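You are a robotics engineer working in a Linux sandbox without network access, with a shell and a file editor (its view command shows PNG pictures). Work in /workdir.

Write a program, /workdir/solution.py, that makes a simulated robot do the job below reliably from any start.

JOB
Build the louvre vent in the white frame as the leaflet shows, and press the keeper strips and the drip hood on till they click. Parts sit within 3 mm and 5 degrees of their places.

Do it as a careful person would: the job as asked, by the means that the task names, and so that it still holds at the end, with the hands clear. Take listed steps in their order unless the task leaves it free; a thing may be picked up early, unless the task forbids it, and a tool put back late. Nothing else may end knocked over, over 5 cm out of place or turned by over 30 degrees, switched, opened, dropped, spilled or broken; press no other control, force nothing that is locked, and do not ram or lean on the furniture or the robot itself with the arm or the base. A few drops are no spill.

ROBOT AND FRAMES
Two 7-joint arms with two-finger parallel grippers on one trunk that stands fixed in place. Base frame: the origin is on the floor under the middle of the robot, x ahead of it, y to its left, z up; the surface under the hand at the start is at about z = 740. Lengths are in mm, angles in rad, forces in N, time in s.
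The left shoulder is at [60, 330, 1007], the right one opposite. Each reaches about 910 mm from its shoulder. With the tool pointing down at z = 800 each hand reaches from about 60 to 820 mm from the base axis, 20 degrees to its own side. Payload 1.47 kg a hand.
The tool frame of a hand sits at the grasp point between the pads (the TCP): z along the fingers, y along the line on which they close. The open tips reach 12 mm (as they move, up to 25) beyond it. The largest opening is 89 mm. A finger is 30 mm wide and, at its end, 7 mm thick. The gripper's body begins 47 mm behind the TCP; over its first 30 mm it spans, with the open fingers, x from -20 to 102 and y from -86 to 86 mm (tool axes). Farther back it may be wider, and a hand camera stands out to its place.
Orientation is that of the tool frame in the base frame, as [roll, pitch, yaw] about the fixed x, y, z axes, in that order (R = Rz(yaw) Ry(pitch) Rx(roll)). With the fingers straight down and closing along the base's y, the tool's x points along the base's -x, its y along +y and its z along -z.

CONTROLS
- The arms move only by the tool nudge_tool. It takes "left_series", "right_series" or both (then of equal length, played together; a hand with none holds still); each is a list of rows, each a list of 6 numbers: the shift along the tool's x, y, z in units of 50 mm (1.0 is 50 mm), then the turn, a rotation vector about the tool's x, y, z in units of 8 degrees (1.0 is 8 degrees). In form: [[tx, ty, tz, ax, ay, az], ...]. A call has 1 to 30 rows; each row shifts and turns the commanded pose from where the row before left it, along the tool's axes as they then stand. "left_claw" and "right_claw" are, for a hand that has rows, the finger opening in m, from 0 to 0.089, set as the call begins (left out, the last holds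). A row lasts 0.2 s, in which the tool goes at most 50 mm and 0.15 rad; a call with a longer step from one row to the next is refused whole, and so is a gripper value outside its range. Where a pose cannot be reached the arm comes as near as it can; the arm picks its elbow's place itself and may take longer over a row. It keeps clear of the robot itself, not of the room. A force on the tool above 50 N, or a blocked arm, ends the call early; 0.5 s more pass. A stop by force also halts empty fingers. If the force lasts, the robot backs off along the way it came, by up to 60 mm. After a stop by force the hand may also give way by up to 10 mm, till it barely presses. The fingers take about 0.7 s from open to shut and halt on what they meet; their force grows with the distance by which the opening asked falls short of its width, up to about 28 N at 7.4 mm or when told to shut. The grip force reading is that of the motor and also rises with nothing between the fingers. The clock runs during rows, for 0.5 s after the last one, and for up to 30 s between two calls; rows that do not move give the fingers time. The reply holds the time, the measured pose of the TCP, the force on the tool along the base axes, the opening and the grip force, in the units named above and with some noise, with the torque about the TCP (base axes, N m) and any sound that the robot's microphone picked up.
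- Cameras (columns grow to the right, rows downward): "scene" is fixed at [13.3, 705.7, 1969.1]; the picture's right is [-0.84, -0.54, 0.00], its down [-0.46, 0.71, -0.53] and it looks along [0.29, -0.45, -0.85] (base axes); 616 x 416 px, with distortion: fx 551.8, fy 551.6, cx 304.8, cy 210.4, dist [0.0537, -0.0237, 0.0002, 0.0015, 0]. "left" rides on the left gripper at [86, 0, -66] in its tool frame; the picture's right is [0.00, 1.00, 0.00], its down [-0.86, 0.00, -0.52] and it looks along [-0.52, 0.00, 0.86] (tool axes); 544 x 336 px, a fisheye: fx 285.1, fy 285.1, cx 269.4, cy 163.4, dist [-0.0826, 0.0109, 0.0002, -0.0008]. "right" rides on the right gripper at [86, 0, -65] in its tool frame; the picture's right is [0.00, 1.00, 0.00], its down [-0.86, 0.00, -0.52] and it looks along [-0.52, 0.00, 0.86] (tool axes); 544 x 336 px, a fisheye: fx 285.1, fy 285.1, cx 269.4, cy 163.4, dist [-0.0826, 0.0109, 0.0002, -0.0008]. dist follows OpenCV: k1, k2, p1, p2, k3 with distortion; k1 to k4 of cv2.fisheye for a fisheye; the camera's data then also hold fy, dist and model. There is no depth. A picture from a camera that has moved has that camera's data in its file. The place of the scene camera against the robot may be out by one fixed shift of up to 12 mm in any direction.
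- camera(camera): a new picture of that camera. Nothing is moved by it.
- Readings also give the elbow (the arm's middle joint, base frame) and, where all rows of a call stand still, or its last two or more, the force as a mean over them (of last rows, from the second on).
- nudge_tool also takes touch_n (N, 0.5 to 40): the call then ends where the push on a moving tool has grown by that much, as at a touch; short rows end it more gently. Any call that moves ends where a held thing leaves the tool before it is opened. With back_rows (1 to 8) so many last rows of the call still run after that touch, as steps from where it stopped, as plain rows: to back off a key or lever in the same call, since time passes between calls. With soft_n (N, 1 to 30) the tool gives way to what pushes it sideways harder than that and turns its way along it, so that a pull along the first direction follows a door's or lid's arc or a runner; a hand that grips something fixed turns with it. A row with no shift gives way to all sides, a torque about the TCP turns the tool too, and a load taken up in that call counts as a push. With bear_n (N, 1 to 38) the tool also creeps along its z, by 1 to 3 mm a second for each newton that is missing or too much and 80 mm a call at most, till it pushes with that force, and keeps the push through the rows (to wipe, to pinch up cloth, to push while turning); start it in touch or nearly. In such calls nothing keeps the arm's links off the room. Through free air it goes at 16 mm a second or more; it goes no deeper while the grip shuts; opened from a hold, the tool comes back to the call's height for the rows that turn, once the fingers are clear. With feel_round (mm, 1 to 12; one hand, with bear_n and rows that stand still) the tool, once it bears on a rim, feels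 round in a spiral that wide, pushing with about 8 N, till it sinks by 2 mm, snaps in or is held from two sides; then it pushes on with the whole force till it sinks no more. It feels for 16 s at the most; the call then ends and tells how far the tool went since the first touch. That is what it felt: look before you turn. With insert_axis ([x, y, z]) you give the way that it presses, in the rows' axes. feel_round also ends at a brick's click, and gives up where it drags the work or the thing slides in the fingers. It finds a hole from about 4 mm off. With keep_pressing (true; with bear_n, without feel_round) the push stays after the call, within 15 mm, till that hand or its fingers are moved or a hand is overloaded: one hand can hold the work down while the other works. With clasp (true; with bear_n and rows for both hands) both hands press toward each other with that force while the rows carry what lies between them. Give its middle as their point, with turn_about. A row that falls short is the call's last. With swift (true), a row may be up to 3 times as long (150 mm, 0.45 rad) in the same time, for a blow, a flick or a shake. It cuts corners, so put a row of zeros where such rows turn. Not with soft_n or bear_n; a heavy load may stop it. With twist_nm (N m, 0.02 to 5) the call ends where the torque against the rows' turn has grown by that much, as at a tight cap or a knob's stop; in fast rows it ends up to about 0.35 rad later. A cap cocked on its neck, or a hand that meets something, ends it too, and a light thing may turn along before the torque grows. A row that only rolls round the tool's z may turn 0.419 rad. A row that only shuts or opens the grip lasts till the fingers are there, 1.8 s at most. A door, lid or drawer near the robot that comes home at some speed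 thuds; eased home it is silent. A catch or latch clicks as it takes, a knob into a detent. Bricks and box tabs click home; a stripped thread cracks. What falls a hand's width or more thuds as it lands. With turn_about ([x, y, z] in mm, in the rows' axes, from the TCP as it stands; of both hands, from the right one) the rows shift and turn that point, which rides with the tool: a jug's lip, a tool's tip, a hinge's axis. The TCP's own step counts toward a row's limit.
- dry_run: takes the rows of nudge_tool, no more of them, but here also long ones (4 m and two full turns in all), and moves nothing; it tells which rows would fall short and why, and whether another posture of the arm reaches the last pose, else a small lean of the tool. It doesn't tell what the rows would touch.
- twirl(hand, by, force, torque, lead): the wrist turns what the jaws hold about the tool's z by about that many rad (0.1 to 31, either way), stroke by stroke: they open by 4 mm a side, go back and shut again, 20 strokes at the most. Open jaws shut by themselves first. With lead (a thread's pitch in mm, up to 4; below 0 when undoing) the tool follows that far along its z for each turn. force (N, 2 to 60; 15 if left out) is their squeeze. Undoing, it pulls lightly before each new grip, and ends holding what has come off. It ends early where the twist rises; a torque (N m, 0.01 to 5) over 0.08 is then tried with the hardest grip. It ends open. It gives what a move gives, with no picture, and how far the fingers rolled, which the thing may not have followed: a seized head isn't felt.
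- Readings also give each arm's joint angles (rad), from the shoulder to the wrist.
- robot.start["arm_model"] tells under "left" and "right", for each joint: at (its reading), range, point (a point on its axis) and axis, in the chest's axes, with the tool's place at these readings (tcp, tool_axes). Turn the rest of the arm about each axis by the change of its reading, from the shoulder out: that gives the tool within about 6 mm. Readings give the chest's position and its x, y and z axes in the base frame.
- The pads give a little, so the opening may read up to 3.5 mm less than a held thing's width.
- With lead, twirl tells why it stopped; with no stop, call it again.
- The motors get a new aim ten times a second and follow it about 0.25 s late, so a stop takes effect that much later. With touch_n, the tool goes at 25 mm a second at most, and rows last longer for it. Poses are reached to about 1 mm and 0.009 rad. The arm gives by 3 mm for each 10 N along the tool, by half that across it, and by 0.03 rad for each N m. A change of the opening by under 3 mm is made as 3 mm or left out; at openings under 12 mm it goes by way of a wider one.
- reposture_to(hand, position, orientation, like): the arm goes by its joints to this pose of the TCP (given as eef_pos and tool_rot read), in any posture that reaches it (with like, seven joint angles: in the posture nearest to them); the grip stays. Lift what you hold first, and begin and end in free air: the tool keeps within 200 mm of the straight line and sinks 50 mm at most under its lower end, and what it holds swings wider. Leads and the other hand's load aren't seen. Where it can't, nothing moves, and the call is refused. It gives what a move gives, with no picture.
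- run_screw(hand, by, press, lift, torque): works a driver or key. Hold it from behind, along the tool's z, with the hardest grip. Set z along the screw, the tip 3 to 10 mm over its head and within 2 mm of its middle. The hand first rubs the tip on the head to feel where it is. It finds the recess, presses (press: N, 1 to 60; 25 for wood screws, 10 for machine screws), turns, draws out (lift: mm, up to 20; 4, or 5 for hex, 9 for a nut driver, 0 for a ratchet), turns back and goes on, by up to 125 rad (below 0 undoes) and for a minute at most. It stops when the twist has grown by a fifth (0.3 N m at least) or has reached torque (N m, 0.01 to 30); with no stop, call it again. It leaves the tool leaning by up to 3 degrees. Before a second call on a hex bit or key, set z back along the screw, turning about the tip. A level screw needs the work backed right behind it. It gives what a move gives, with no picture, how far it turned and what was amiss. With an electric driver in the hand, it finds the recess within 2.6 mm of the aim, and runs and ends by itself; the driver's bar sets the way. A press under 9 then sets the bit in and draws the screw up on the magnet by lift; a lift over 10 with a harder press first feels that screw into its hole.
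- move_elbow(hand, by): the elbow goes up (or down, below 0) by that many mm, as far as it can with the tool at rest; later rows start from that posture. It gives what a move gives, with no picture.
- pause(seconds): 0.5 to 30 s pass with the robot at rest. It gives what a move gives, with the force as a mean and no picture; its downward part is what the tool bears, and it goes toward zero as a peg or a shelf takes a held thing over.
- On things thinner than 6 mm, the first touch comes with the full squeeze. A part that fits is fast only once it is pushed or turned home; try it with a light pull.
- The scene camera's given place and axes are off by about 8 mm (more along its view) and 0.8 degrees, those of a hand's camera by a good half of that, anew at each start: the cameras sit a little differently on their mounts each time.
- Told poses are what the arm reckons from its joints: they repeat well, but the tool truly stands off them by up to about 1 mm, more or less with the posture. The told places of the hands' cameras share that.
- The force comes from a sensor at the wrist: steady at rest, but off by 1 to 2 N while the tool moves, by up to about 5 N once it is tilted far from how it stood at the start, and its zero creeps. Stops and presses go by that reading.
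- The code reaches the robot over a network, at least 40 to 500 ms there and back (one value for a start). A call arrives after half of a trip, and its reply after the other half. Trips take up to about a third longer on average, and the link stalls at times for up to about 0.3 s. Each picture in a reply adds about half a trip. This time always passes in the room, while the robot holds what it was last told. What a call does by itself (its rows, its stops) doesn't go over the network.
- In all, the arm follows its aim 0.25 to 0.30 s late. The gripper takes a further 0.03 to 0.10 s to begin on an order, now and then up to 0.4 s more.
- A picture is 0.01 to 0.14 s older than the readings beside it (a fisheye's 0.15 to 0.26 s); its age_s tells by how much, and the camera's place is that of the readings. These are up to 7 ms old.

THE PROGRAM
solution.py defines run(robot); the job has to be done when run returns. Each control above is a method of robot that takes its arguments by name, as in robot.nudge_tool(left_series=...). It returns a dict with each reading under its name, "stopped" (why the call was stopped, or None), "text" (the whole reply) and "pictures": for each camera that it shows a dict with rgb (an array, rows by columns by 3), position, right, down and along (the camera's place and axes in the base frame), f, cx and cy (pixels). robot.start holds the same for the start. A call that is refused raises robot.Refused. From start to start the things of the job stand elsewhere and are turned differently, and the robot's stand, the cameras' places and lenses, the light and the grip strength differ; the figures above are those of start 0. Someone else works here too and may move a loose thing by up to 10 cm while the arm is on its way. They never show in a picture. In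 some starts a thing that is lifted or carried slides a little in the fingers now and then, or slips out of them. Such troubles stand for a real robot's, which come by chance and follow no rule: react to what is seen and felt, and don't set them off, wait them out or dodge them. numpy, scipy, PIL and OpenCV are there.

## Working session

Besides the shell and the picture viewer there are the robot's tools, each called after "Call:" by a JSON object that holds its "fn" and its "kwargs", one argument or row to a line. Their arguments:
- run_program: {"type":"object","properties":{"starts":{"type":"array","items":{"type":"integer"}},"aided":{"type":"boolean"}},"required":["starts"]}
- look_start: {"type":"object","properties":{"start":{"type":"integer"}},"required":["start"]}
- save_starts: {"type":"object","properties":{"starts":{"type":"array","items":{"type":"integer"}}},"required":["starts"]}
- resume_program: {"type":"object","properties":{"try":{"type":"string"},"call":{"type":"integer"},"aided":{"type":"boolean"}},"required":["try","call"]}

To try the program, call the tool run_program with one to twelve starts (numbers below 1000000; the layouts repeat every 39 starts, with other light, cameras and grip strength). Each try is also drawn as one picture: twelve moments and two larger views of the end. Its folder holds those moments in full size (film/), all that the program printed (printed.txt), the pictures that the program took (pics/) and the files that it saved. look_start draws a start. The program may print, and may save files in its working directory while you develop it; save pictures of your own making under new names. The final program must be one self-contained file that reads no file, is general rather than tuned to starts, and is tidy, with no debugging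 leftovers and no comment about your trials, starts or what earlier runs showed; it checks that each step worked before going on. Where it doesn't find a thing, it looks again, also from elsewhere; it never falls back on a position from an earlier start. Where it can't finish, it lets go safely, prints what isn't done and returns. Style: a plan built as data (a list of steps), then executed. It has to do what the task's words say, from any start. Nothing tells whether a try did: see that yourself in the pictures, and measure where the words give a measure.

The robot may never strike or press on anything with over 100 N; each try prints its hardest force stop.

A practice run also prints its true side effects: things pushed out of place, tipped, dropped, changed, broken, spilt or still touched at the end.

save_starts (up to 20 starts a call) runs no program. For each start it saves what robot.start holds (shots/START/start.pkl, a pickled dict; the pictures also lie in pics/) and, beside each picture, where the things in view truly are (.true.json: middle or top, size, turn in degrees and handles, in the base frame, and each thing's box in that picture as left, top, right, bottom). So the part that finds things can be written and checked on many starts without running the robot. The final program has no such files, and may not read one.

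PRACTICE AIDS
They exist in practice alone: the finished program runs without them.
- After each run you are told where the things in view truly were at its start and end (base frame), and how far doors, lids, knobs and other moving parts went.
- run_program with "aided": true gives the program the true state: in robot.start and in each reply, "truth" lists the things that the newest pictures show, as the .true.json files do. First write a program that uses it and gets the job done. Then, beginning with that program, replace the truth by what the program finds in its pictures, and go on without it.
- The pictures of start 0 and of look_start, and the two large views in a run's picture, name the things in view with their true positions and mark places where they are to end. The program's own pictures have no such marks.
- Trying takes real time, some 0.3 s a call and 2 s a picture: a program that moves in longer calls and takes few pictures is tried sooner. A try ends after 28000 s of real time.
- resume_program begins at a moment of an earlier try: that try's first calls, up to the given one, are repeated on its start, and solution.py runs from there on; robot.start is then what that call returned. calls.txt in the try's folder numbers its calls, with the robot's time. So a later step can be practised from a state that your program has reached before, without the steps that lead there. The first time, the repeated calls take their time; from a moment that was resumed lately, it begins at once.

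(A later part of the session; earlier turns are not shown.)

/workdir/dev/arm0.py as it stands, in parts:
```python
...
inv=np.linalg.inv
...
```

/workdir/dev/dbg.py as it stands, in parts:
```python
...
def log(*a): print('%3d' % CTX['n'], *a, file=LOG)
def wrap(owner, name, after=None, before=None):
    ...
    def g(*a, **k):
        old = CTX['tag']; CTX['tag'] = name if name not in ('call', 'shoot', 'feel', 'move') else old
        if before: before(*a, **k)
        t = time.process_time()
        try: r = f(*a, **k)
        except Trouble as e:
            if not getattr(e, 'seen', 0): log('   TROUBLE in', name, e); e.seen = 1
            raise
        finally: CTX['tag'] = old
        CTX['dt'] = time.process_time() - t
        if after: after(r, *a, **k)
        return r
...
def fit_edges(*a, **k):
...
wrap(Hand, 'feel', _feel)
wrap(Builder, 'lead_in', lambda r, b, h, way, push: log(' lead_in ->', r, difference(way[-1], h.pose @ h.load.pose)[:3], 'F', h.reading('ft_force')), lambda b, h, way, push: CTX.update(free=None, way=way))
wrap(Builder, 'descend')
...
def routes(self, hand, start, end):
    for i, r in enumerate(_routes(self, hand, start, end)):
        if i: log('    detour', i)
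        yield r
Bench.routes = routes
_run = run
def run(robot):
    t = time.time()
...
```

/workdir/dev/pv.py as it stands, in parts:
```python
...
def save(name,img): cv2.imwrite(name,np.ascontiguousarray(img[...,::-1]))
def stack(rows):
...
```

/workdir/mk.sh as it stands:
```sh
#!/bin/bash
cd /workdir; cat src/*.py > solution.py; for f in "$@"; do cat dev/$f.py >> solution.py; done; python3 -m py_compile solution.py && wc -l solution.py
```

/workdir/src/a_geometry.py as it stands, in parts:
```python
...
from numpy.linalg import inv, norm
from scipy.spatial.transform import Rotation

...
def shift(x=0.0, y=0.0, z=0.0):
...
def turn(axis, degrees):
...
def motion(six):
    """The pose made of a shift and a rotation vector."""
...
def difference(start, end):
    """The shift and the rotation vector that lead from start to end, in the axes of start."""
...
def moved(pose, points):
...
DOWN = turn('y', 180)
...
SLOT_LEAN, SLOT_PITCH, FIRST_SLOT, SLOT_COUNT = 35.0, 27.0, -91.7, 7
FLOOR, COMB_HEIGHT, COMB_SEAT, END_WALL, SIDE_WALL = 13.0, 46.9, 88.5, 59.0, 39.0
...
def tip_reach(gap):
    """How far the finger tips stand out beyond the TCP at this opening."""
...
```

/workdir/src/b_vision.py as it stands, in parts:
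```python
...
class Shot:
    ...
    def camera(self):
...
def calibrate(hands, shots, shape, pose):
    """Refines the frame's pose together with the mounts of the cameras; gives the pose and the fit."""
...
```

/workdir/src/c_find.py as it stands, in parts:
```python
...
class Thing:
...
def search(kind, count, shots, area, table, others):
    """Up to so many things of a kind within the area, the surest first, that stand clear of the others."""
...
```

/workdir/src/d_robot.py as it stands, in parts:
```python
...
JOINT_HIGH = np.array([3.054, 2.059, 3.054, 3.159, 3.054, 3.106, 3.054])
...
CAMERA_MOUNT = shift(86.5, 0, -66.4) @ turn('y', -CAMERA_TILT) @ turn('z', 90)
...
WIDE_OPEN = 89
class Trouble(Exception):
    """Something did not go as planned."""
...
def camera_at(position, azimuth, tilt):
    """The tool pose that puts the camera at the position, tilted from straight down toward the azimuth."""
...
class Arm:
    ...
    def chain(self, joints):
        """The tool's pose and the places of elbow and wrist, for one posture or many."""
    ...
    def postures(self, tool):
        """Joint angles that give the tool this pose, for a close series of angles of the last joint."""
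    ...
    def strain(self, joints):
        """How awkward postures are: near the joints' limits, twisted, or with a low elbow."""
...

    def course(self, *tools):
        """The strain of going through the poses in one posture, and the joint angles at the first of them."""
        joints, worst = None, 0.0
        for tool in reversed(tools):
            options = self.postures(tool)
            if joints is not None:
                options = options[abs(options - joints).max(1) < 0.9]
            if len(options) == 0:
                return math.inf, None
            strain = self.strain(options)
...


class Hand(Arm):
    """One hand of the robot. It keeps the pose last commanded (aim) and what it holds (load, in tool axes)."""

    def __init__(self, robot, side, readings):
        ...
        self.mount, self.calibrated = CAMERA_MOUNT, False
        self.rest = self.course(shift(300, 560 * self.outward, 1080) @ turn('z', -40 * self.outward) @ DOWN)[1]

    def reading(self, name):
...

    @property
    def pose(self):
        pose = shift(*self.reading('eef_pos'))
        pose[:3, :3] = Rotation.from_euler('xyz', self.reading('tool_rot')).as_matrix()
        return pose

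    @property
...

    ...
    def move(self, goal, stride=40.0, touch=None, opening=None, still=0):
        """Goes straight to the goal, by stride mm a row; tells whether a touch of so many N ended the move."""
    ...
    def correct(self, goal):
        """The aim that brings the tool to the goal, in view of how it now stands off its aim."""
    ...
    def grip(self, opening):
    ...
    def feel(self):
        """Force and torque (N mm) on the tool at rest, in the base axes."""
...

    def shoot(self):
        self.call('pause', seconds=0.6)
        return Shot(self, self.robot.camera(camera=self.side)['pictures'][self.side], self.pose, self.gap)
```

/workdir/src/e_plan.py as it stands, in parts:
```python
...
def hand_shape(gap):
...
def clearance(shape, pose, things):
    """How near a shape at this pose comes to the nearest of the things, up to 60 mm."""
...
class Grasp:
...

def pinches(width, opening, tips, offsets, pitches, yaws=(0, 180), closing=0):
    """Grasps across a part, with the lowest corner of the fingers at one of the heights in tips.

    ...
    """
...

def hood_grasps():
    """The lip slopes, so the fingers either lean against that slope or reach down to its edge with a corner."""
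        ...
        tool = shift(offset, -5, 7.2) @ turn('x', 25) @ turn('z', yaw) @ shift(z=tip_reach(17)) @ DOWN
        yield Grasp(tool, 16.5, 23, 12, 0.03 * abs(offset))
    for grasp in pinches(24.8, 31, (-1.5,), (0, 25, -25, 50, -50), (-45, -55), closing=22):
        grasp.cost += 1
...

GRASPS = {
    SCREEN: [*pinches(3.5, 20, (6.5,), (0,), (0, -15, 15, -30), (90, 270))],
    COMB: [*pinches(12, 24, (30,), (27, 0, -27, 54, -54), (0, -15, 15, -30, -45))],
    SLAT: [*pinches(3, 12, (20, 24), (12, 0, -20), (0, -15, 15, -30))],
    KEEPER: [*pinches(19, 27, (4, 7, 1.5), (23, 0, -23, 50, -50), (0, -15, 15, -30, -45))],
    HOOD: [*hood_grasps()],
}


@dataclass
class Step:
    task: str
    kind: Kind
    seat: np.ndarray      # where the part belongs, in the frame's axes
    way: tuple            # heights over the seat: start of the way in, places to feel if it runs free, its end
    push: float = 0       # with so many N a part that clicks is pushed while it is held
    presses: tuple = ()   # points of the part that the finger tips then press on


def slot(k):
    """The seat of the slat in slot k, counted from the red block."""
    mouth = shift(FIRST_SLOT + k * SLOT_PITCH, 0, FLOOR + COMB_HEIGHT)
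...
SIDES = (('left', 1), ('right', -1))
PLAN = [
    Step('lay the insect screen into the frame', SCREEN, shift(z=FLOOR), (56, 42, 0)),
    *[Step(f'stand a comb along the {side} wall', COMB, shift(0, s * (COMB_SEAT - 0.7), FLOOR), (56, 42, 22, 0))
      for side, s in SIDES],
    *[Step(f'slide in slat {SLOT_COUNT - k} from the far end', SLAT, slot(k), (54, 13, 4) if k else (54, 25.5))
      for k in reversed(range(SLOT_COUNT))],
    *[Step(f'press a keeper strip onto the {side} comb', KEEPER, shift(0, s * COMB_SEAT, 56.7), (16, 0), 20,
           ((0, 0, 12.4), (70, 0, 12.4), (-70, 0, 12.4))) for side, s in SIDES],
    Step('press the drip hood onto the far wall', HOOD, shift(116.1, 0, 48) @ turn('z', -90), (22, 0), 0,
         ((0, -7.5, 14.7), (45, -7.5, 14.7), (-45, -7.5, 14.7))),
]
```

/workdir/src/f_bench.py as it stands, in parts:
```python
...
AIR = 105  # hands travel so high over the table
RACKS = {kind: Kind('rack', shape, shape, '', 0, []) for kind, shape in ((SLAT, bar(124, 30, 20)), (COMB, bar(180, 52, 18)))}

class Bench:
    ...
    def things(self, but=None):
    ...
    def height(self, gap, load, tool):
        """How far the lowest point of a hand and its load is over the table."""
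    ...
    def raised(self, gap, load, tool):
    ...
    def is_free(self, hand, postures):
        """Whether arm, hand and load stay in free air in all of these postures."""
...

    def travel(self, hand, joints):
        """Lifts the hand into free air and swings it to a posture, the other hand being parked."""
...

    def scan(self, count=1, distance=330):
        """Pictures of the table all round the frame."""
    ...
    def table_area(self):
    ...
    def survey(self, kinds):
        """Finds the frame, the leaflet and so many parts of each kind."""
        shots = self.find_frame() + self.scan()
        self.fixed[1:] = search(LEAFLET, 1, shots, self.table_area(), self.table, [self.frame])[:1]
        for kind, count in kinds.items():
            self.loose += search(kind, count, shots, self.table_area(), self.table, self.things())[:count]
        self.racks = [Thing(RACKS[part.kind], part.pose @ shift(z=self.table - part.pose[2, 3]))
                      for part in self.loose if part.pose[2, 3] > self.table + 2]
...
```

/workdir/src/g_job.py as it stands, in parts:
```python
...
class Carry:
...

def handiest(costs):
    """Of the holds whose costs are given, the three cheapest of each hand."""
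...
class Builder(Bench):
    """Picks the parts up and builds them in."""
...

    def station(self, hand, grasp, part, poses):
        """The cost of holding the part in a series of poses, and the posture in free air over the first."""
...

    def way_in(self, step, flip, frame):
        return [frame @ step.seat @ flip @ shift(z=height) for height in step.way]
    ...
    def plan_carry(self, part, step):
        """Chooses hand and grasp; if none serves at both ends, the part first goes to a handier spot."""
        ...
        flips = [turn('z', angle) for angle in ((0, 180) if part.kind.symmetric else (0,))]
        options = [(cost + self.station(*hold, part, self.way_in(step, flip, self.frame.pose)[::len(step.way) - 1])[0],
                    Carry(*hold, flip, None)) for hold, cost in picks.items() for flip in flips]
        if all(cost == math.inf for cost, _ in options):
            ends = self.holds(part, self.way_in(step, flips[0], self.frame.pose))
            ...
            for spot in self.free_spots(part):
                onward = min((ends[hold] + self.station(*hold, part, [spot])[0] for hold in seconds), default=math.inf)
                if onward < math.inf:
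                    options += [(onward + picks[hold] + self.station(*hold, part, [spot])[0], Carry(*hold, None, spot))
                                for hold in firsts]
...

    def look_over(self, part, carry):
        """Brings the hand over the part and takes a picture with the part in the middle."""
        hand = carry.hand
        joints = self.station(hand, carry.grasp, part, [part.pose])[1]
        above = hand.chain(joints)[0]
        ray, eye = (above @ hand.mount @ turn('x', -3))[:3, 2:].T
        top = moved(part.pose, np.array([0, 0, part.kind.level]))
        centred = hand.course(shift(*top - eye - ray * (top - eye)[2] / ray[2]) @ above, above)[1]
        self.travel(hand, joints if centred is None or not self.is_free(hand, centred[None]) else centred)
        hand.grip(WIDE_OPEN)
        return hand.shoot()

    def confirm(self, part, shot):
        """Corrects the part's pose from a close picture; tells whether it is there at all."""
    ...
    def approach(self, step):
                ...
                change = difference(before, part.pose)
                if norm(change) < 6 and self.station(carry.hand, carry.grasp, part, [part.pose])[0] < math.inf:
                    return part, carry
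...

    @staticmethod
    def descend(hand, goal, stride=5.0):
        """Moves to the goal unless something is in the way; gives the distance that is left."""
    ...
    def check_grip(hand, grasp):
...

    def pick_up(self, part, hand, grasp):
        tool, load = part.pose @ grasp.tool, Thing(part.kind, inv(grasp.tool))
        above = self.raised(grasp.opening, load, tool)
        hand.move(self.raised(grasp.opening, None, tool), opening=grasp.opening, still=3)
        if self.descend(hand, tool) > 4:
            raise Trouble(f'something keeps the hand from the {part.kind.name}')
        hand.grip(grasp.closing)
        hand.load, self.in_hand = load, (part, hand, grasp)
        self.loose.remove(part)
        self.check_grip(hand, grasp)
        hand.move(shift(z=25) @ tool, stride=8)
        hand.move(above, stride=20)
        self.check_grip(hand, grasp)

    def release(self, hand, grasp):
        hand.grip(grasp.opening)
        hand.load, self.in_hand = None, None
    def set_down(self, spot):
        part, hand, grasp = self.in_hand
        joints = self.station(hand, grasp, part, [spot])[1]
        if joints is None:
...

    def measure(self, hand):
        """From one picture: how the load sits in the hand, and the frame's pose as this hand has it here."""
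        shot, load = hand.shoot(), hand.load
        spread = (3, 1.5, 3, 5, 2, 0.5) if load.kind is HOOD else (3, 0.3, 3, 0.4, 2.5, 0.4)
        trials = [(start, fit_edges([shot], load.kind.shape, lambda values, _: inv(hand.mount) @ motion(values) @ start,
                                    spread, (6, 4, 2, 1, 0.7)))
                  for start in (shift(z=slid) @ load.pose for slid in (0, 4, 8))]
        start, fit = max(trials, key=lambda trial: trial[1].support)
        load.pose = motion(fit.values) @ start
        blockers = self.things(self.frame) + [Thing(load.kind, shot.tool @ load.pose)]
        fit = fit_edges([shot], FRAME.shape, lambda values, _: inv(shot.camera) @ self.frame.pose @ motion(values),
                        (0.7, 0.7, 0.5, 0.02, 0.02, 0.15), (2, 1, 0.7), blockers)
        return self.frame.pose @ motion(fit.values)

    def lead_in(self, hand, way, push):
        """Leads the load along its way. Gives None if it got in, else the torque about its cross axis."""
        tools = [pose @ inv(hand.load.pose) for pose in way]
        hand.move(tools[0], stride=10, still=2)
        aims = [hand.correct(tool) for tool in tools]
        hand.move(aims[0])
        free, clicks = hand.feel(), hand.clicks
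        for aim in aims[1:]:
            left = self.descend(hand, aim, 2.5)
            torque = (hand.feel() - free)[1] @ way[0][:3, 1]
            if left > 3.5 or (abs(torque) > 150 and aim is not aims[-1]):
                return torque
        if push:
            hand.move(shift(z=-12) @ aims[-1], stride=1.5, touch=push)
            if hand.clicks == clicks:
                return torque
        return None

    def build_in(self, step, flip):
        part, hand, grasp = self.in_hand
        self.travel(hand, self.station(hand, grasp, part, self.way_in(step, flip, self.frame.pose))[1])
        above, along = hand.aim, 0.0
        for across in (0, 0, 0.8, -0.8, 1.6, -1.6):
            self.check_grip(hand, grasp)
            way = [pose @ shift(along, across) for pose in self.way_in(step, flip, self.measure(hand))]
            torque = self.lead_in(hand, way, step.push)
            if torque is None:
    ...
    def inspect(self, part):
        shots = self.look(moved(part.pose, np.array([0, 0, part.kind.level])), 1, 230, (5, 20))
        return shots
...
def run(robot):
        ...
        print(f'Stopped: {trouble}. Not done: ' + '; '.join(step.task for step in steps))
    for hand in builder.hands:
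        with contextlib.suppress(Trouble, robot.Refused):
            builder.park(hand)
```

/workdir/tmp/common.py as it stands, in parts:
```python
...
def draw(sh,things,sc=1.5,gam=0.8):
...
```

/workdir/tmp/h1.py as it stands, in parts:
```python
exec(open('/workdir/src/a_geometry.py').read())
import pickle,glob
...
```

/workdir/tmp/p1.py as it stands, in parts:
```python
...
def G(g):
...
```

Call:
{"fn": "run_program", "kwargs": {
  "starts": [8],
  "aided": true
}}

```text
start 8: the program crashed; ended at 54 s after 34 calls; force stops 0; side effects: lv slat6 is still touched; picture: runs/023_start8/film.png
truly, at the start (base frame, mm): insect screen middle [518.0, -367.0, 748.0], turned 85.0 degrees; black slat comb middle [481.0, -176.0, 767.0], turned -90.0 degrees; black slat comb middle [481.0, -228.0, 767.0], turned -90.0 degrees; louvre slat middle [381.0, 255.0, 764.0], turned -90.0 degrees; louvre slat middle [411.0, 255.0, 764.0], turned -90.0 degrees; louvre slat middle [441.0, 255.0, 764.0], turned -90.0 degrees; louvre slat middle [471.0, 255.0, 764.0], turned -90.0 degrees; louvre slat middle [501.0, 255.0, 764.0], turned -90.0 degrees; louvre slat middle [531.0, 255.0, 764.0], turned -90.0 degrees; louvre slat middle [561.0, 255.0, 764.0], turned -90.0 degrees; white keeper strip middle [619.0, 256.0, 746.0], turned 3.0 degrees; white keeper strip middle [690.0, 304.0, 746.0], turned -7.0 degrees; drip hood middle [781.0, -325.0, 747.0], turned -2.0 degrees; label middle [529.0, 515.0, 815.0], turned -90.0 degrees; label feeder middle [567.0, 515.0, 777.0], turned -90.0 degrees
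truly, at the end (base frame, mm): insect screen middle [518.0, -367.0, 748.0], turned 85.0 degrees; black slat comb middle [481.0, -176.0, 767.0], turned -90.0 degrees; black slat comb middle [481.0, -228.0, 767.0], turned -90.0 degrees; louvre slat middle [381.0, 255.0, 764.0], turned -90.0 degrees; louvre slat middle [411.0, 255.0, 764.0], turned -90.0 degrees; louvre slat middle [441.0, 255.0, 764.0], turned -90.0 degrees; louvre slat middle [471.0, 255.0, 764.0], turned -90.0 degrees; louvre slat middle [501.0, 255.0, 764.0], turned -90.0 degrees; louvre slat middle [531.0, 255.0, 851.0], turned -90.0 degrees; louvre slat middle [562.0, 254.0, 764.0], turned -90.0 degrees; white keeper strip middle [619.0, 256.0, 746.0], turned 3.0 degrees; white keeper strip middle [690.0, 304.0, 746.0], turned -7.0 degrees; drip hood middle [781.0, -325.0, 747.0], turned -2.0 degrees; label middle [529.0, 515.0, 815.0], turned -90.0 degrees; label feeder middle [567.0, 515.0, 777.0], turned -90.0 degrees; leaflet middle [841.0, -57.0, 873.0], turned -85.0 degrees
truly, parts that move: mailer right inner wall turns from 90 (shut) to 0 (open) degrees: 0 at the start, 0 to 0 on the way, 0 at the end
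Traceback (most recent call last):
  File "solution.py", line 223, in run
    L.over(M,880)
    ~~~~~~^^^^^^^
  File "solution.py", line 185, in over
    s.rise(z); s.jump(shift(z=max(0,z-T[2,3]))@T,T)
               ~~~~~~^^^^^^^^^^^^^^^^^^^^^^^^^^^^^^
  File "solution.py", line 179, in jump
    rep=s.b.upd(s.b.r.reposture_to(hand=s.h,position=[float(v) for v in T[:3,3]],orientation=[float(v) for v in Rot.from_matrix(T[:3,:3]).as_euler('xyz')],like=[float(v) for v in q]))
                ~~~~~~~~~~~~~~~~~~^^^^^^^^^^^^^^^^^^^^^^^^^^^^^^^^^^^^^^^^^^^^^^^^^^^^^^^^^^^^^^^^^^^^^^^^^^^^^^^^^^^^^^^^^^^^^^^^^^^^^^^^^^^^^^^^^^^^^^^^^^^^^^^^^^^^^^^^^^^^^^^^^^^^
Refused: it found no way there; nothing moved
```

```bash
cd /workdir && cut -c1-170 runs/023_start8/log.txt | head -60
```

```text
   0 25 0 carried t 32.2 d [-1.05  0.49 -3.91] -92.0 35 span 41.0 2.6
   0 25 0 back t 36.2 d [-0.9   0.07 -3.76] -90.0 3 span 47.0 2.6
```

```bash
cd /workdir && cat > tmp/v4.py <<'EOF'
sys_argv=__import__('sys').argv; sys_argv.append('x')
exec(open('/workdir/tmp/p2.py').read())
S=rec(22); sh=[s for s in S if s.n==819][0]
b=Builder(R); b.fixed=sh.fixed; b.frame=b.fixed[0]; b.loose=sh.loose; b.table=739.9
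part=[p for p in b.loose if abs(p.pose[0,3]-461)<3][0]
step=PLAN[6]; print(step.task)
c=b.plan_carry(part,step); h=c.hand; print(G(c.grasp))
q0=b.station(h,c.grasp,part,[part.pose])[1]; q1=b.station(h,c.grasp,part,b.way_in(step,c.flip,b.frame.pose))[1]
print(q0,q1,h.chain(q1))
h.load=Thing(SLAT,inv(c.grasp.tool)); h.readings['left_finger_gap']=2.9
for r in b.routes(h,q0,q1):
    Q=np.vstack([np.linspace(a,e,16)[1:] for a,e in zip(r,r[1:])]); print(b.is_free(h,Q),np.array([b.height(3,h.load,t) for t in h.chain(Q)[0]]).min())
sw=S[:4]
save('/workdir/tmp/a.png',stack([[draw(s,[Thing(LEAFLET,shift(745.3,52.5,740)@turn('z',-88.8))],1.2) for s in sw[:2]],[draw(s,[Thing(LEAFLET,shift(745.3,52.5,740)@turn('z',-88.8))],1.2) for s in sw[2:]]]))
EOF
python3 tmp/v4.py; sed -n 820,835p runs/022_start1/calls.txt
```

```text
slide in slat 4 from the far end
(-12,44|-0,-0)
[-0.07 -0.1  -0.11  2.39 -0.01  0.85 -1.72] [ 1.93  0.36 -1.41  2.52  0.2   0.05 -1.14] (array([[ -0.  ,  -0.82,   0.57, 524.04],
       [ -1.  ,   0.  ,  -0.  , 123.07],
       [ -0.  ,  -0.57,  -0.82, 882.16],
       [  0.  ,   0.  ,   0.  ,   1.  ]]), array([  69.15,  207.94, 1278.34]), array([ 326.06,  155.31, 1044.8 ]))
False 31.5950279913161
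False 68.1691947371313
False 43.10528879222829
False 56.362879106914875
False 39.7474014640253
False 49.90512028997068
False 43.25167341767792
820 1350.7 s nudge_tool
821 1351.9 s pause
822 1356.0 s nudge_tool
823 1357.1 s nudge_tool
824 1358.6 s nudge_tool
825 1360.1 s nudge_tool
826 1361.3 s reposture_to
827 1362.6 s pause
828 1369.7 s nudge_tool
829 1371.0 s pause
830 1372.5 s nudge_tool
831 1373.6 s nudge_tool
832 1375.7 s nudge_tool
833 1380.0 s reposture_to
834 1381.6 s nudge_tool
835 1382.9 s pause
```

View /workdir/tmp/a.png

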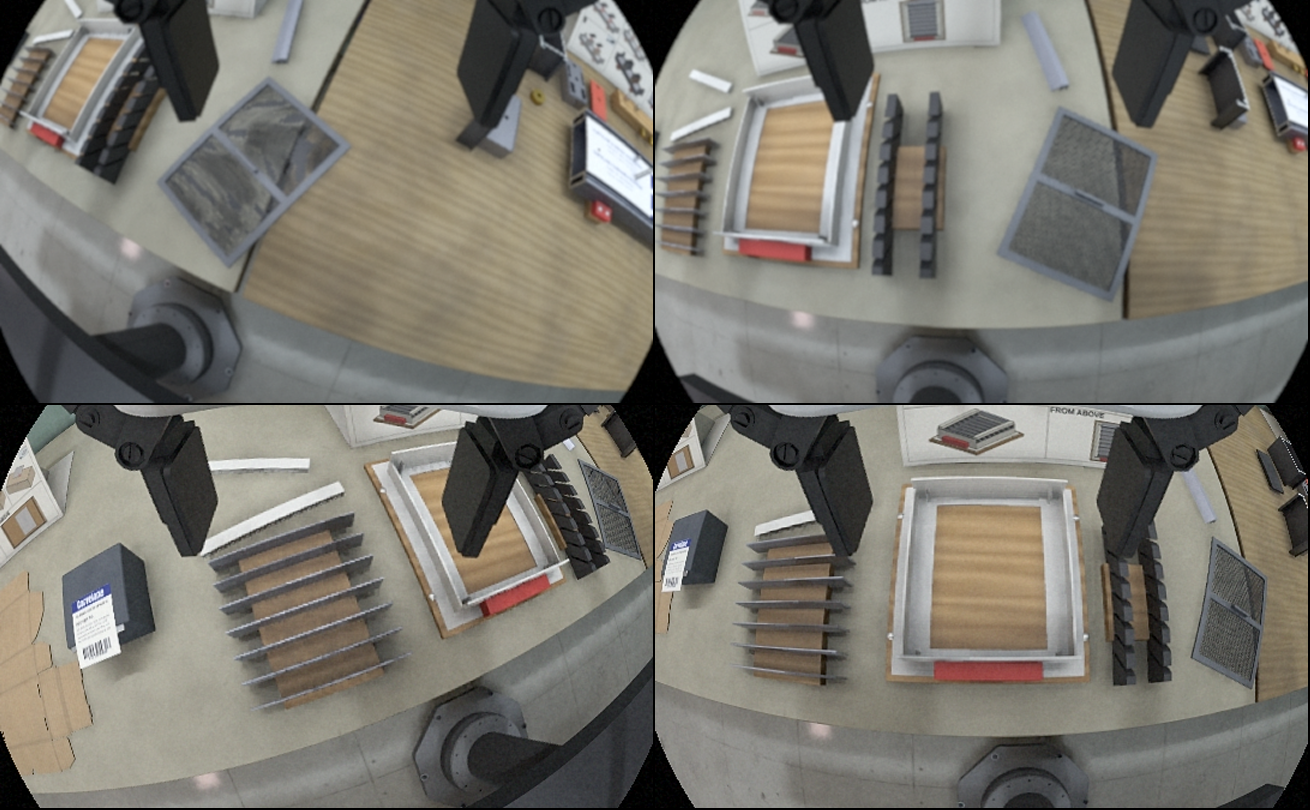

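```bash
cd /workdir && cat > tmp/v5.py <<'EOF'
sys_argv=__import__('sys').argv; sys_argv.append('x')
exec(open('/workdir/tmp/p2.py').read())
h=Builder(R).hands[1]
g=list(pinches(3,12,(20,),(0,),(0,)))
for F,k in ((shift(566,135,740),3),(shift(466,135,740),0),(shift(466,-65,740),0)):
  for gr in g[:1]:
    for up,z in ((0,4),(0,54),(40,54)):
        T=shift(z=up)@F@slot(k)@shift(z=z)@gr.tool; Q=h.postures(T); st=h.strain(Q); i=st.argsort()
        print(T[:3,3],len(Q))
        seen=[]
        for j in i:
            if all(abs(Q[j]-q).max()>0.9 for q in seen) and len(seen)<3: seen.append(Q[j]); print('    ',Q[j],'%.2f'%st[j],h.chain(Q[j])[1])
EOF
python3 tmp/v5.py
```

```text
[552.75 135.   803.54] 609
     [ 1.22  0.47 -0.72  2.45  0.24 -0.19 -1.19] 0.32 [ 150.04  184.75 1250.72]
     [ 1.25  0.5  -0.93  2.41 -0.68 -0.19 -0.37] 0.55 [ 153.11  184.64 1249.5 ]
     [ 1.15  0.49 -0.52  2.32  1.17 -0.18 -2.03] 0.62 [ 155.71  178.86 1244.91]
[524.07 135.   844.5 ] 474
     [ 0.54  0.14 -0.2   2.39 -1.41  0.17  0.14] 0.64 [ 144.97  291.26 1289.64]
     [ 1.64  0.37 -1.13  2.55  0.17 -0.09 -1.11] 0.66 [  98.26  200.66 1272.35]
     [ 1.54  0.32 -1.19  2.5  -0.76 -0.06 -0.34] 0.84 [ 112.47  221.29 1279.09]
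[524.07 135.   884.5 ] 398
     [ 0.13  0.03  0.24  2.44 -1.14  0.23 -0.14] 0.41 [ 117.17  310.14 1298.45]
     [ 1.4   0.05 -1.04  2.45 -1.06  0.19 -0.19] 0.86 [ 111.51  297.62 1298.38]
     [-0.8   0.08  1.17  2.42 -1.22  0.29 -0.09] 0.93 [ 124.57  326.8  1297.56]
[371.75 135.   803.54] 609
     [ 0.87  0.19  0.23  2.76  1.39 -0.59 -1.93] 0.77 [ 118.42  241.89 1285.26]
     [-0.04  0.45  1.12  2.73  1.36 -0.92 -2.05] 0.98 [ 209.29  288.54 1261.16]
     [ 0.06 -0.1   0.51  2.76 -1.75  0.28  0.7 ] 1.10 [  73.85  303.33 1303.15]
[343.07 135.   844.5 ] 385
     [ 0.45 -0.37  0.2   2.92 -1.27  0.3   0.27] 1.18 [   2.2   346.03 1298.56]
     [ 0.39  0.03  0.81  2.72  1.79 -0.6  -2.28] 1.22 [  85.76  278.16 1298.98]
     [-0.75 -1.01  1.24  2.73 -1.77 -0.63  1.03] 1.53 [ -80.93  129.93 1176.45]
[343.07 135.   884.5 ] 345
     [ 0.69 -0.54  0.01  2.93 -1.    0.45 -0.01] 1.10 [ -21.46  395.73 1285.66]
     [ 0.16 -0.68  0.73  3.01 -0.06  0.25 -0.65] 1.40 [ -97.84  319.16 1259.14]
     [-0.08 -0.89  1.18  2.95  0.84  0.37 -1.26] 1.51 [-150.1   265.12 1207.63]
[371.75 -65.   803.54] 339
     [ 1.04  0.29 -0.01  2.28 -1.19  0.55  0.5 ] 0.54 [ 128.78  215.   1272.8 ]
     [ 1.92  0.45 -0.92  2.34 -0.71  0.29  0.19] 0.77 [  46.53  170.   1257.65]
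     [ 2.22  0.7  -1.12  2.38  0.21  0.21 -0.5 ] 0.89 [ -27.61  136.42 1215.46]
[343.07 -65.   844.5 ] 315
     [ 0.88  0.15  0.23  2.34 -1.09  0.66  0.42] 0.45 [ 111.9   248.92 1288.67]
     [ 1.79  0.19 -0.71  2.36 -0.92  0.53  0.32] 0.72 [  73.04  230.57 1287.27]
     [ 0.02  0.35  1.14  2.31 -1.3   0.89  0.52] 0.90 [ 178.57  279.4  1275.3 ]
[343.07 -65.   884.5 ] 299
     [ 0.68  0.06  0.43  2.33 -0.97  0.71  0.29] 0.39 [  97.06  271.26 1296.45]
     [ 1.85  0.07 -0.74  2.34 -0.89  0.65  0.24] 0.74 [  77.85  262.55 1296.37]
     [-0.55 -0.57  1.64  2.41  0.01  0.43 -0.4 ] 0.84 [ -49.32  201.55 1252.27]
```

```bash
cd /workdir && cat > tmp/ed.py <<'EOF'
def sub(f,a,b):
    f='/workdir/'+f; s=open(f).read(); assert s.count(a)==1,(f,s.count(a),a); open(f,'w').write(s.replace(a,b))
def between(f,a,b,new):
    f='/workdir/'+f; s=open(f).read(); i=s.index(a); j=s.index(b,i+1) if b else len(s); open(f,'w').write(s[:i]+new+s[j:])
EOF
python3 - <<'EOF'
exec(open('/workdir/tmp/ed.py').read())
between('src/d_robot.py','    def course(self','class Hand','''    def effort(self, *tools):
        """The least strain with which the hardest of the poses can be held; infinite if it is out of reach."""
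        return max(self.strain(self.postures(tool)).min(initial=math.inf) for tool in tools)

    def ranked_postures(self, tools, near):
        """Yields a few unlike postures for the first pose from which the others follow smoothly, best first."""
        options = self.postures(tools[-1])
        costs = self.strain(options)
        for tool in reversed(tools[:-1]):
            earlier = self.postures(tool)
            onward = costs + 4 * cdist(earlier, options, 'sqeuclidean')
            options, costs = earlier, self.strain(earlier) + onward.min(1, initial=math.inf)
        costs = costs / len(tools) + 0.2 * ((options - near) ** 2).sum(1)
        for _ in range(5):
            if costs.min(initial=math.inf) < math.inf:
                best = options[costs.argmin()]
                yield best
                costs[abs(options - best).max(1) < 0.7] = math.inf


''')
sub('src/a_geometry.py','from scipy.spatial.transform','from scipy.spatial.distance import cdist\nfrom scipy.spatial.transform')
sub('src/d_robot.py',"""        self.rest = self.course(shift(300, 560 * self.outward, 1080) @ turn('z', -40 * self.outward) @ DOWN)[1]
""","""        resting = self.postures(shift(300, 560 * self.outward, 1080) @ turn('z', -40 * self.outward) @ DOWN)
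        self.rest = resting[self.strain(resting).argmin()]
""")
sub('src/d_robot.py',"""    @property
    def gap(self):""","""    @property
    def joints(self):
        return self.reading('joint angles')

    @property
    def gap(self):""")
between('src/f_bench.py','    def travel(self','    def scan(self','''    def swing_to(self, hand, postures):
        """Lifts the hand into free air and swings it to the first of the postures to which there is a way."""
        lifted = self.raised(hand.gap, hand.load, hand.aim)
        if lifted[2, 3] > hand.aim[2, 3] + 5:
            hand.move(lifted, stride=25)
        for joints in postures:
            for route in self.routes(hand, hand.joints, joints):
                if self.is_free(hand, np.vstack([np.linspace(a, b, 16)[1:] for a, b in zip(route, route[1:])])):
                    with contextlib.suppress(hand.robot.Refused):
                        for posture in route[1:]:
                            hand.swing(posture)
                        return
        raise Trouble(f'the {hand.side} hand finds no free way')

    def park(self, but=None):
        for hand in self.hands:
            if hand is not but and abs(hand.joints - hand.rest).max() > 0.2:
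                self.swing_to(hand, [hand.rest])

    def travel(self, hand, *tools):
        """Takes the hand to the first pose, ready for the others; the other hand makes room."""
        self.park(but=hand)
        self.swing_to(hand, hand.ranked_postures(tools, hand.joints))

    def viewpoints(self, hand, point, distance, tilts):
        """Yields strain and tool pose for the ways in which the hand's camera can look at a point."""
        for azimuth, tilt in itertools.product(range(-180, 180, 30), tilts):
            back = (turn('z', azimuth) @ turn('y', -tilt))[:3, 2]
            tool = camera_at(point + distance * back, azimuth, tilt + 6)
            strain = hand.effort(tool)
            if strain < 6 and self.height(WIDE_OPEN, None, tool) > AIR \\
                    and clearance(hand_shape(WIDE_OPEN), tool, self.fixed) > 35:
                yield strain + norm(difference(hand.aim, tool)[3:]) / 300, tool

    def look(self, point, count=1, distance=280, tilts=(5, 20, 35), hands=None):
        """Pictures of a point from up to so many sides, taken by the hand that gets there more easily."""
        choices = [(hand, list(self.viewpoints(hand, point, distance, tilts))) for hand in hands or self.hands]
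        hand, views = max(choices, key=lambda choice: sum(1 / (1 + strain) for strain, _ in choice[1]))
        chosen = []
        while views and len(chosen) < count:
            scores = [min([norm(difference(tool, other)[3:]) for other in chosen], default=0) / 20 - strain
                      for strain, tool in views]
            chosen.append(views.pop(np.argmax(scores))[1])
        return self.pictures(hand, sorted(chosen, key=heading))

    def pictures(self, hand, tools):
        shots = []
        for tool in tools:
            with contextlib.suppress(Trouble):
                self.travel(hand, tool)
                shots.append(hand.shoot())
        return shots

    def sweep(self, x):
        """Pictures of the whole table from higher up than anything on it."""
        views = ((400, -15, 15), (140, 0, 15), (140, 0, 42), (300, -15, 42))
        return [shot for hand in self.hands for shot in self.pictures(
            hand, [camera_at((x, y * hand.outward, 1150), azimuth * hand.outward, tilt) for y, azimuth, tilt in views])]

    def find_frame(self):
        """Finds the frame and calibrates both cameras on it, keeping off whatever stands behind it."""
        shots = []
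        for x in (430, 500, 360):
            shots += self.sweep(x)
            for frame in search(FRAME, 1, shots, (300, 850, -350, 400), self.table, [])[:1]:
                self.fixed = [frame, Thing(LEAFLET, frame.pose @ shift(140) @ turn('z', -90))]
                for hand in self.hands:
                    shots += self.look(frame.pose[:3, 3] + [0, 0, 30], 6, 290, (5, 20, 35, 50), [hand])
                frame.pose, fit = calibrate(self.hands, shots, FRAME.shape, frame.pose)
                if fit.support > 0.6:
                    self.frame, self.table = frame, frame.pose[2, 3]
                    for hand in self.hands:
                        hand.calibrated = True
                    return shots
                for hand in self.hands:
                    hand.mount = CAMERA_MOUNT
        raise Trouble('the frame is not to be found')

''')
sub('src/f_bench.py',"""        shots = self.find_frame() + self.scan()
        self.fixed[1:] = search(LEAFLET, 1, shots, self.table_area(), self.table, [self.frame])[:1]
""","""        shots = self.find_frame()
        for leaflet in search(LEAFLET, 1, shots, self.table_area(), self.table, [self.frame])[:1]:
            self.fixed = [self.frame, leaflet]
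        shots += self.scan()
""")
sub('src/f_bench.py','bar(180, 52, 18)','bar(116, 40, 18)')
sub('src/d_robot.py',"""    def shoot(self):
""","""    def shoot(self):
        if self.load is None and self.gap < WIDE_OPEN - 5:
            self.grip(WIDE_OPEN)
""")
# grasps
between('src/e_plan.py','def pinches(','def hood_grasps','''def pinches(width, opening, top, tips, offsets, pitches, yaws=(0, 180), closing=0):
    """Grasps across a part, with the lowest corner of the fingers at one of the heights in tips.

    Offsets shift the pinched patch from the part's middle and pitches lean the hand, both toward its camera.
    The first of each series is the one preferred.
    """
    for tip, offset, pitch, yaw in itertools.product(tips, offsets, pitches, yaws):
        tool = shift(z=tip + 15 * abs(math.sin(math.radians(pitch)))) @ turn('y', -pitch) @ shift(z=tip_reach(width))
        pad = moved(tool, np.mgrid[-14.5:15, 0:1, 0.5:40].reshape(3, -1).T - [0, 0, tip_reach(width)])
        middle = pad[pad[:, 2] < top, 0].mean()
        cost = 0.3 * abs(tip - tips[0]) + 0.08 * abs(offset) + 0.06 * abs(pitch - pitches[0])
        yield Grasp(turn('z', yaw) @ shift(-offset - middle) @ tool @ DOWN, width, opening, closing, cost)


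''')
sub('src/e_plan.py','pinches(24.8, 31, (-1.5,)','pinches(24.8, 31, 3, (-1.5,)')
sub('src/e_plan.py','Grasp(tool, 16.5, 23, 12, 0.03 * abs(offset))','Grasp(tool, 16.5, 23, 12, 0.08 * abs(offset))')
between('src/e_plan.py','GRASPS = {','def slot(','''GRASPS = {
    SCREEN: [*pinches(3.5, 20, 17, (6.5,), (0,), (0, -15, 15, -30), (90, 270))],
    COMB: [*pinches(12, 24, COMB_HEIGHT, (29,), (0, 27, -27, 54), (0, -15, 15, -30, -45))],
    SLAT: [*pinches(3, 12, 38, (19, 24), (0, 20, -20), (0, -15, 15, -30))],
    KEEPER: [*pinches(19, 27, 12.4, (3, 6.5), (0, 25, -25, 50, -50), (0, -15, 15, -30, -45))],
    HOOD: [*hood_grasps()],
}


@dataclass
class Step:
    task: str
    kind: Kind
    seat: np.ndarray      # where the part belongs, in the frame's axes
    way: tuple            # heights over the seat: start of the way in, places to feel that it runs free, end
    slack: float = 3.5    # so far short of the end it may be let go
    push: float = 0       # with so many N a part that clicks is pushed while it is held
    presses: tuple = ()   # points of the part that the finger tips then press on


''')
between('src/e_plan.py','PLAN = [',None,'''PLAN = [
    Step('lay the insect screen into the frame', SCREEN, shift(z=FLOOR), (56, 42, 0)),
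    *[Step(f'stand a comb along the {side} wall', COMB, shift(0, s * (COMB_SEAT - 0.7), FLOOR), (56, 42, 22, 0))
      for side, s in SIDES],
    *[Step(f'slide slat {SLOT_COUNT - k} into its slots', SLAT, slot(k), (56, 5), slack=20)
      for k in range(SLOT_COUNT - 1, 0, -1)],
    Step('start the last slat in its slots by the near wall and let it slide home', SLAT, slot(0), (56, 25.5)),
    *[Step(f'press a keeper strip onto the {side} comb', KEEPER, shift(0, s * COMB_SEAT, 56.7), (16, 0), push=20,
           presses=((0, 0, 12.4), (70, 0, 12.4), (-70, 0, 12.4))) for side, s in SIDES],
    Step('press the drip hood onto the far wall', HOOD, shift(116.1, 0, 48) @ turn('z', -90), (22, 0), slack=8,
         presses=((0, -7.5, 14.7), (45, -7.5, 14.7), (-45, -7.5, 14.7))),
]
''')
between('src/g_job.py','    def station(self','    def way_in','''    def course(self, grasp, kind, poses):
        """The tool poses that hold a part in the given poses, after one in free air over the first."""
        tools = [pose @ grasp.tool for pose in poses]
        return [self.raised(grasp.opening, Thing(kind, inv(grasp.tool)), tools[0]), *tools]

    def cost(self, hand, grasp, part, poses):
        """How awkward it is to hold the part in a series of poses; infinite where it cannot be done."""
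        above, *_, tool = self.course(grasp, part.kind, poses)
        strain = hand.effort(above, tool)
        if strain > 8 or self.height(grasp.opening, None, tool) < -3:
            return math.inf
        room = clearance(hand_shape(grasp.opening), tool, self.things(part) + self.racks)
        return strain + max(0, 3 - room) if room > 0.3 else math.inf

    def holds(self, part, poses):
        """The cost of each hand and grasp that can hold the part in these poses."""
        costs = {(hand, grasp): grasp.cost + self.cost(hand, grasp, part, poses)
                 for hand in self.hands for grasp in GRASPS[part.kind]}
        return {hold: cost for hold, cost in costs.items() if cost < math.inf}

''')
sub('src/g_job.py',"self.station(*hold, part, self.way_in(step, flip, self.frame.pose)[::len(step.way) - 1])[0],\n                    Carry","self.cost(*hold, part, self.way_in(step, flip, self.frame.pose)), Carry")
sub('src/g_job.py',"Carry(*hold, flip, None)) for hold,","Carry(*hold, flip, None))\n                   for hold,")
sub('src/g_job.py',"ends[hold] + self.station(*hold, part, [spot])[0]","ends[hold] + self.cost(*hold, part, [spot])")
sub('src/g_job.py',"picks[hold] + self.station(*hold, part, [spot])[0]","picks[hold] + self.cost(*hold, part, [spot])")
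between('src/g_job.py','    def look_over(self','    def confirm','''    def look_over(self, part, carry):
        """Brings the hand over the part, the last joint a quarter turn off, and takes a picture from the side."""
        hand = carry.hand
        self.park(but=hand)
        postures = hand.ranked_postures(self.course(carry.grasp, part.kind, [part.pose]), hand.joints)
        turned = [joints - np.eye(7)[6] * math.copysign(math.pi / 2, joints[6]) * s for joints in postures for s in (1, -1)]
        self.swing_to(hand, [joints for joints in turned if abs(joints[6]) < JOINT_HIGH[6]])
        return hand.shoot()

''')
sub('src/g_job.py',"self.station(carry.hand, carry.grasp, part, [part.pose])[0] < math.inf","self.cost(carry.hand, carry.grasp, part, [part.pose]) < math.inf")
between('src/g_job.py','    def pick_up(self','    def release','''    def pick_up(self, part, hand, grasp):
        above, tool = self.course(grasp, part.kind, [part.pose])
        self.travel(hand, above, tool)
        hand.move(self.raised(grasp.opening, None, tool), opening=grasp.opening, still=3)
        if self.descend(hand, tool) > 4:
            raise Trouble(f'something keeps the hand from the {part.kind.name}')
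        hand.grip(grasp.closing)
        hand.load = Thing(part.kind, motion(difference(hand.pose, tool) * [1, 0, 1, 0, 1, 0]) @ inv(grasp.tool))
        self.in_hand = part, hand, grasp
        self.loose.remove(part)
        self.check_grip(hand, grasp)
        hand.move(shift(z=25) @ tool, stride=8)
        hand.move(above, stride=20)
        self.check_grip(hand, grasp)

''')
between('src/g_job.py',"        joints = self.station(hand, grasp, part, [spot])[1]","        self.check_grip(hand, grasp)\n        self.descend","""        self.travel(hand, *self.course(grasp, part.kind, [spot]))
""")
between('src/g_job.py','    def measure(self','    @staticmethod\n    def press','''    def measure(self, hand):
        """From one picture: how the load sits in the hand, and the frame's pose as this hand has it here."""
        shot, load = hand.shoot(), hand.load
        if load.kind in PLAY_IN_HAND:
            starts = [shift(z=slid) @ load.pose for slid in (0, 4, 8)]
            fits = [fit_edges([shot], load.kind.shape, lambda values, _: inv(hand.mount) @ motion(values) @ start,
                              PLAY_IN_HAND[load.kind], (6, 4, 2, 1, 0.7)) for start in starts]
            best = np.argmax([fit.support for fit in fits])
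            load.pose = motion(fits[best].values) @ starts[best]
        blockers = self.things(self.frame) + [Thing(load.kind, shot.tool @ load.pose)]
        fit = fit_edges([shot], FRAME.shape, lambda values, _: inv(shot.camera) @ self.frame.pose @ motion(values),
                        (0.7, 0.7, 0.5, 0.02, 0.02, 0.15), (2, 1, 0.7), blockers)
        return self.frame.pose @ motion(fit.values)

    def lead_in(self, hand, way, step):
        """Leads the load along its way. Gives None if it got in, else the torque about its cross axis."""
        tools = [pose @ inv(hand.load.pose) for pose in way]
        hand.move(shift(z=8) @ tools[0], stride=10, still=2)
        aims = [hand.correct(tool) for tool in tools]
        hand.move(aims[0], stride=4, touch=4)
        free, clicks = hand.feel(), hand.clicks
        for aim in aims[1:]:
            left = self.descend(hand, aim, 2.5)
            torque = (hand.feel() - free)[1] @ way[0][:3, 1]
            if left > step.slack or (abs(torque) > 200 and aim is not aims[-1]):
                return torque
        if step.push:
            hand.move(shift(z=-12) @ aims[-1], stride=1.5, touch=step.push)
            if hand.clicks == clicks:
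                return torque
        return None

    def build_in(self, step, flip):
        part, hand, grasp = self.in_hand
        self.travel(hand, *self.course(grasp, part.kind, self.way_in(step, flip, self.frame.pose)))
        above, along = hand.aim, 0.0
        for across in (0, 0, 0.8, -0.8, 1.6, -1.6):
            self.check_grip(hand, grasp)
            way = [pose @ shift(along, across) for pose in self.way_in(step, flip, self.measure(hand))]
            torque = self.lead_in(hand, way, step)
            if torque is None:
                break
            along += 0.7 * np.sign(torque) * (abs(torque) > 100)
            hand.move(way[0] @ inv(hand.load.pose), stride=5)
            hand.move(above, stride=10)
        else:
            raise Trouble(f'the {part.kind.name} does not go in')
        self.release(hand, grasp)
        hand.move(way[-1] @ shift(z=35) @ inv(way[-1]) @ hand.aim, stride=8)
        part.pose = way[-1] @ shift(z=-step.way[-1])

''')
sub('src/g_job.py','''def handiest(costs):''','''PLAY_IN_HAND = {  # how far a held part may shift and turn, in tool axes; a slat is seen too nearly edge-on to tell
    SCREEN: (1, 0.3, 3, 0.4, 2, 0.4), COMB: (1, 0.3, 3, 0.4, 2, 0.4),
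    KEEPER: (0.05, 0.3, 3, 0.4, 1, 0.4), HOOD: (2, 1.5, 3, 5, 2, 0.5),
}


def handiest(costs):''')
sub('src/g_job.py',"1, 230, (5, 20))","1, 230, (5,))")
between('src/g_job.py',"    for hand in builder.hands:\n        with",None,"""    with contextlib.suppress(Trouble, robot.Refused):
        builder.park()
""")
sub('dev/dbg.py',"lambda r, b, h, way, push: log(' lead_in","lambda r, b, h, way, step: log(' lead_in")
sub('dev/dbg.py',"lambda b, h, way, push: CTX","lambda b, h, way, step: CTX")
sub('dev/dbg.py',"""        if i: log('    detour', i)
        yield r""","""        CTX['detour'] = i; CTX['tries'] = CTX.get('tries', 0) + 1
        yield r""")
sub('dev/dbg.py',"_run = run\n","""wrap(Bench, 'swing_to', lambda r, b, h, p: CTX['tries'] > 2 and log('    route', CTX['tries'], 'detour', CTX['detour'], h.joints), lambda b, h, p: CTX.update(tries=0))
_swing = Hand.swing
def swing(self, joints):
    try: _swing(self, joints)
    except self.robot.Refused as e: log('    REFUSED', self.side, self.joints, '->', joints, e); raise
    if abs(self.joints - joints).max() > 0.1: log('    other posture', joints, self.joints)
Hand.swing = swing
_run = run
""")
sub('dev/dbg.py',"name not in ('call', 'shoot', 'feel', 'move')","name not in ('call', 'shoot', 'feel', 'move', 'swing_to')")
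EOF
export OMP_NUM_THREADS=1 OPENBLAS_NUM_THREADS=1; timeout 500 python3 tmp/p1.py 1 0 38; ./mk.sh dbg
```

```text
1 6s sR(0,31|0,0) cL(0,54|0,0) cR(0,54|0,0) sL(0,43|0,0) sL(0,43|0,0) sL(0,43|0,0) sL(0,43|0,0) sL(0,43|0,0) sL(0,43|0,0) sL(0,48|0,0) kL(0,28|0,0) kL(-2,31|-15,0) dR(-25,30|0,-25)
0 7s sR(0,31|0,0) cL(0,54|0,0) cR(0,54|0,0) sL(0,43|0,0) sL(0,43|0,0) sL(0,43|0,0) sL(0,43|0,0) sL(0,43|0,0) sL(0,43|0,0) sL(0,48|0,0) kL(0,28|0,0) kL(0,31|0,0) dR(0,30|0,-25)
38 7s sR(0,34|0,15) cL(-3,57|-15,0) cR(0,54|0,0) sL(0,43|0,0) sL(0,43|0,0) sL(0,43|0,0) sL(0,43|0,0) sL(0,43|0,0) sL(0,43|0,0) sL(0,48|0,0) kL(-2,31|-15,0) k FAIL dR(-7,27|-45,0)>R(0,30|0,-25)
1321 solution.py
```

Call:
{"fn": "run_program", "kwargs": {
  "starts": [1]
}}

```text
start 1: the program ran to its end; ended at 1673 s after 1098 calls; force stops 0; side effects: none; picture: runs/024_start1/film.png
truly, at the start (base frame, mm): insect screen middle [520.0, -265.0, 748.0], turned 67.0 degrees; black slat comb middle [531.0, -26.0, 767.0], turned -90.0 degrees; black slat comb middle [531.0, -78.0, 767.0], turned -90.0 degrees; louvre slat middle [431.0, 405.0, 764.0], turned -90.0 degrees; louvre slat middle [461.0, 405.0, 764.0], turned -90.0 degrees; louvre slat middle [491.0, 405.0, 764.0], turned -90.0 degrees; louvre slat middle [521.0, 405.0, 764.0], turned -90.0 degrees; louvre slat middle [551.0, 405.0, 764.0], turned -90.0 degrees; louvre slat middle [581.0, 405.0, 764.0], turned -90.0 degrees; louvre slat middle [611.0, 405.0, 764.0], turned -90.0 degrees; white keeper strip middle [660.0, 409.0, 746.0], turned 6.0 degrees; white keeper strip middle [767.0, 430.0, 746.0], turned -23.0 degrees; drip hood middle [746.0, -222.0, 747.0], turned 14.0 degrees; label middle [579.0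, 665.0, 815.0], turned -90.0 degrees
truly, at the end (base frame, mm): insect screen middle [566.0, 134.0, 761.0], turned 90.0 degrees; black slat comb middle [567.0, 223.0, 776.0], turned -90.0 degrees; black slat comb middle [567.0, 47.0, 776.0], turned -90.0 degrees; louvre slat middle [516.0, 134.0, 779.0], turned 90.0 degrees; louvre slat middle [651.0, 134.0, 779.0], turned -90.0 degrees; louvre slat middle [543.0, 135.0, 779.0], turned -90.0 degrees; louvre slat middle [570.0, 134.0, 779.0], turned 90.0 degrees; louvre slat middle [619.0, 133.0, 787.0], turned 87.0 degrees; louvre slat middle [597.0, 135.0, 779.0], turned -90.0 degrees; louvre slat middle [489.0, 135.0, 779.0], turned 90.0 degrees; white keeper strip middle [661.0, 412.0, 746.0], turned 6.0 degrees; white keeper strip middle [567.0, 223.0, 803.0], turned 90.0 degrees; drip hood middle [746.0, -222.0, 747.0], turned 14.0 degrees; label middle [579.0, 665.0, 815.0], turned -90.0 degrees
truly, parts that move: mailer right inner wall turns from 90 (shut) to 0 (open) degrees: 0 at the start, 0 to 0 on the way, 0 at the end
Stopped: the keeper strip does not go in. Not done: press a keeper strip onto the right comb; press the drip hood onto the far wall
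```

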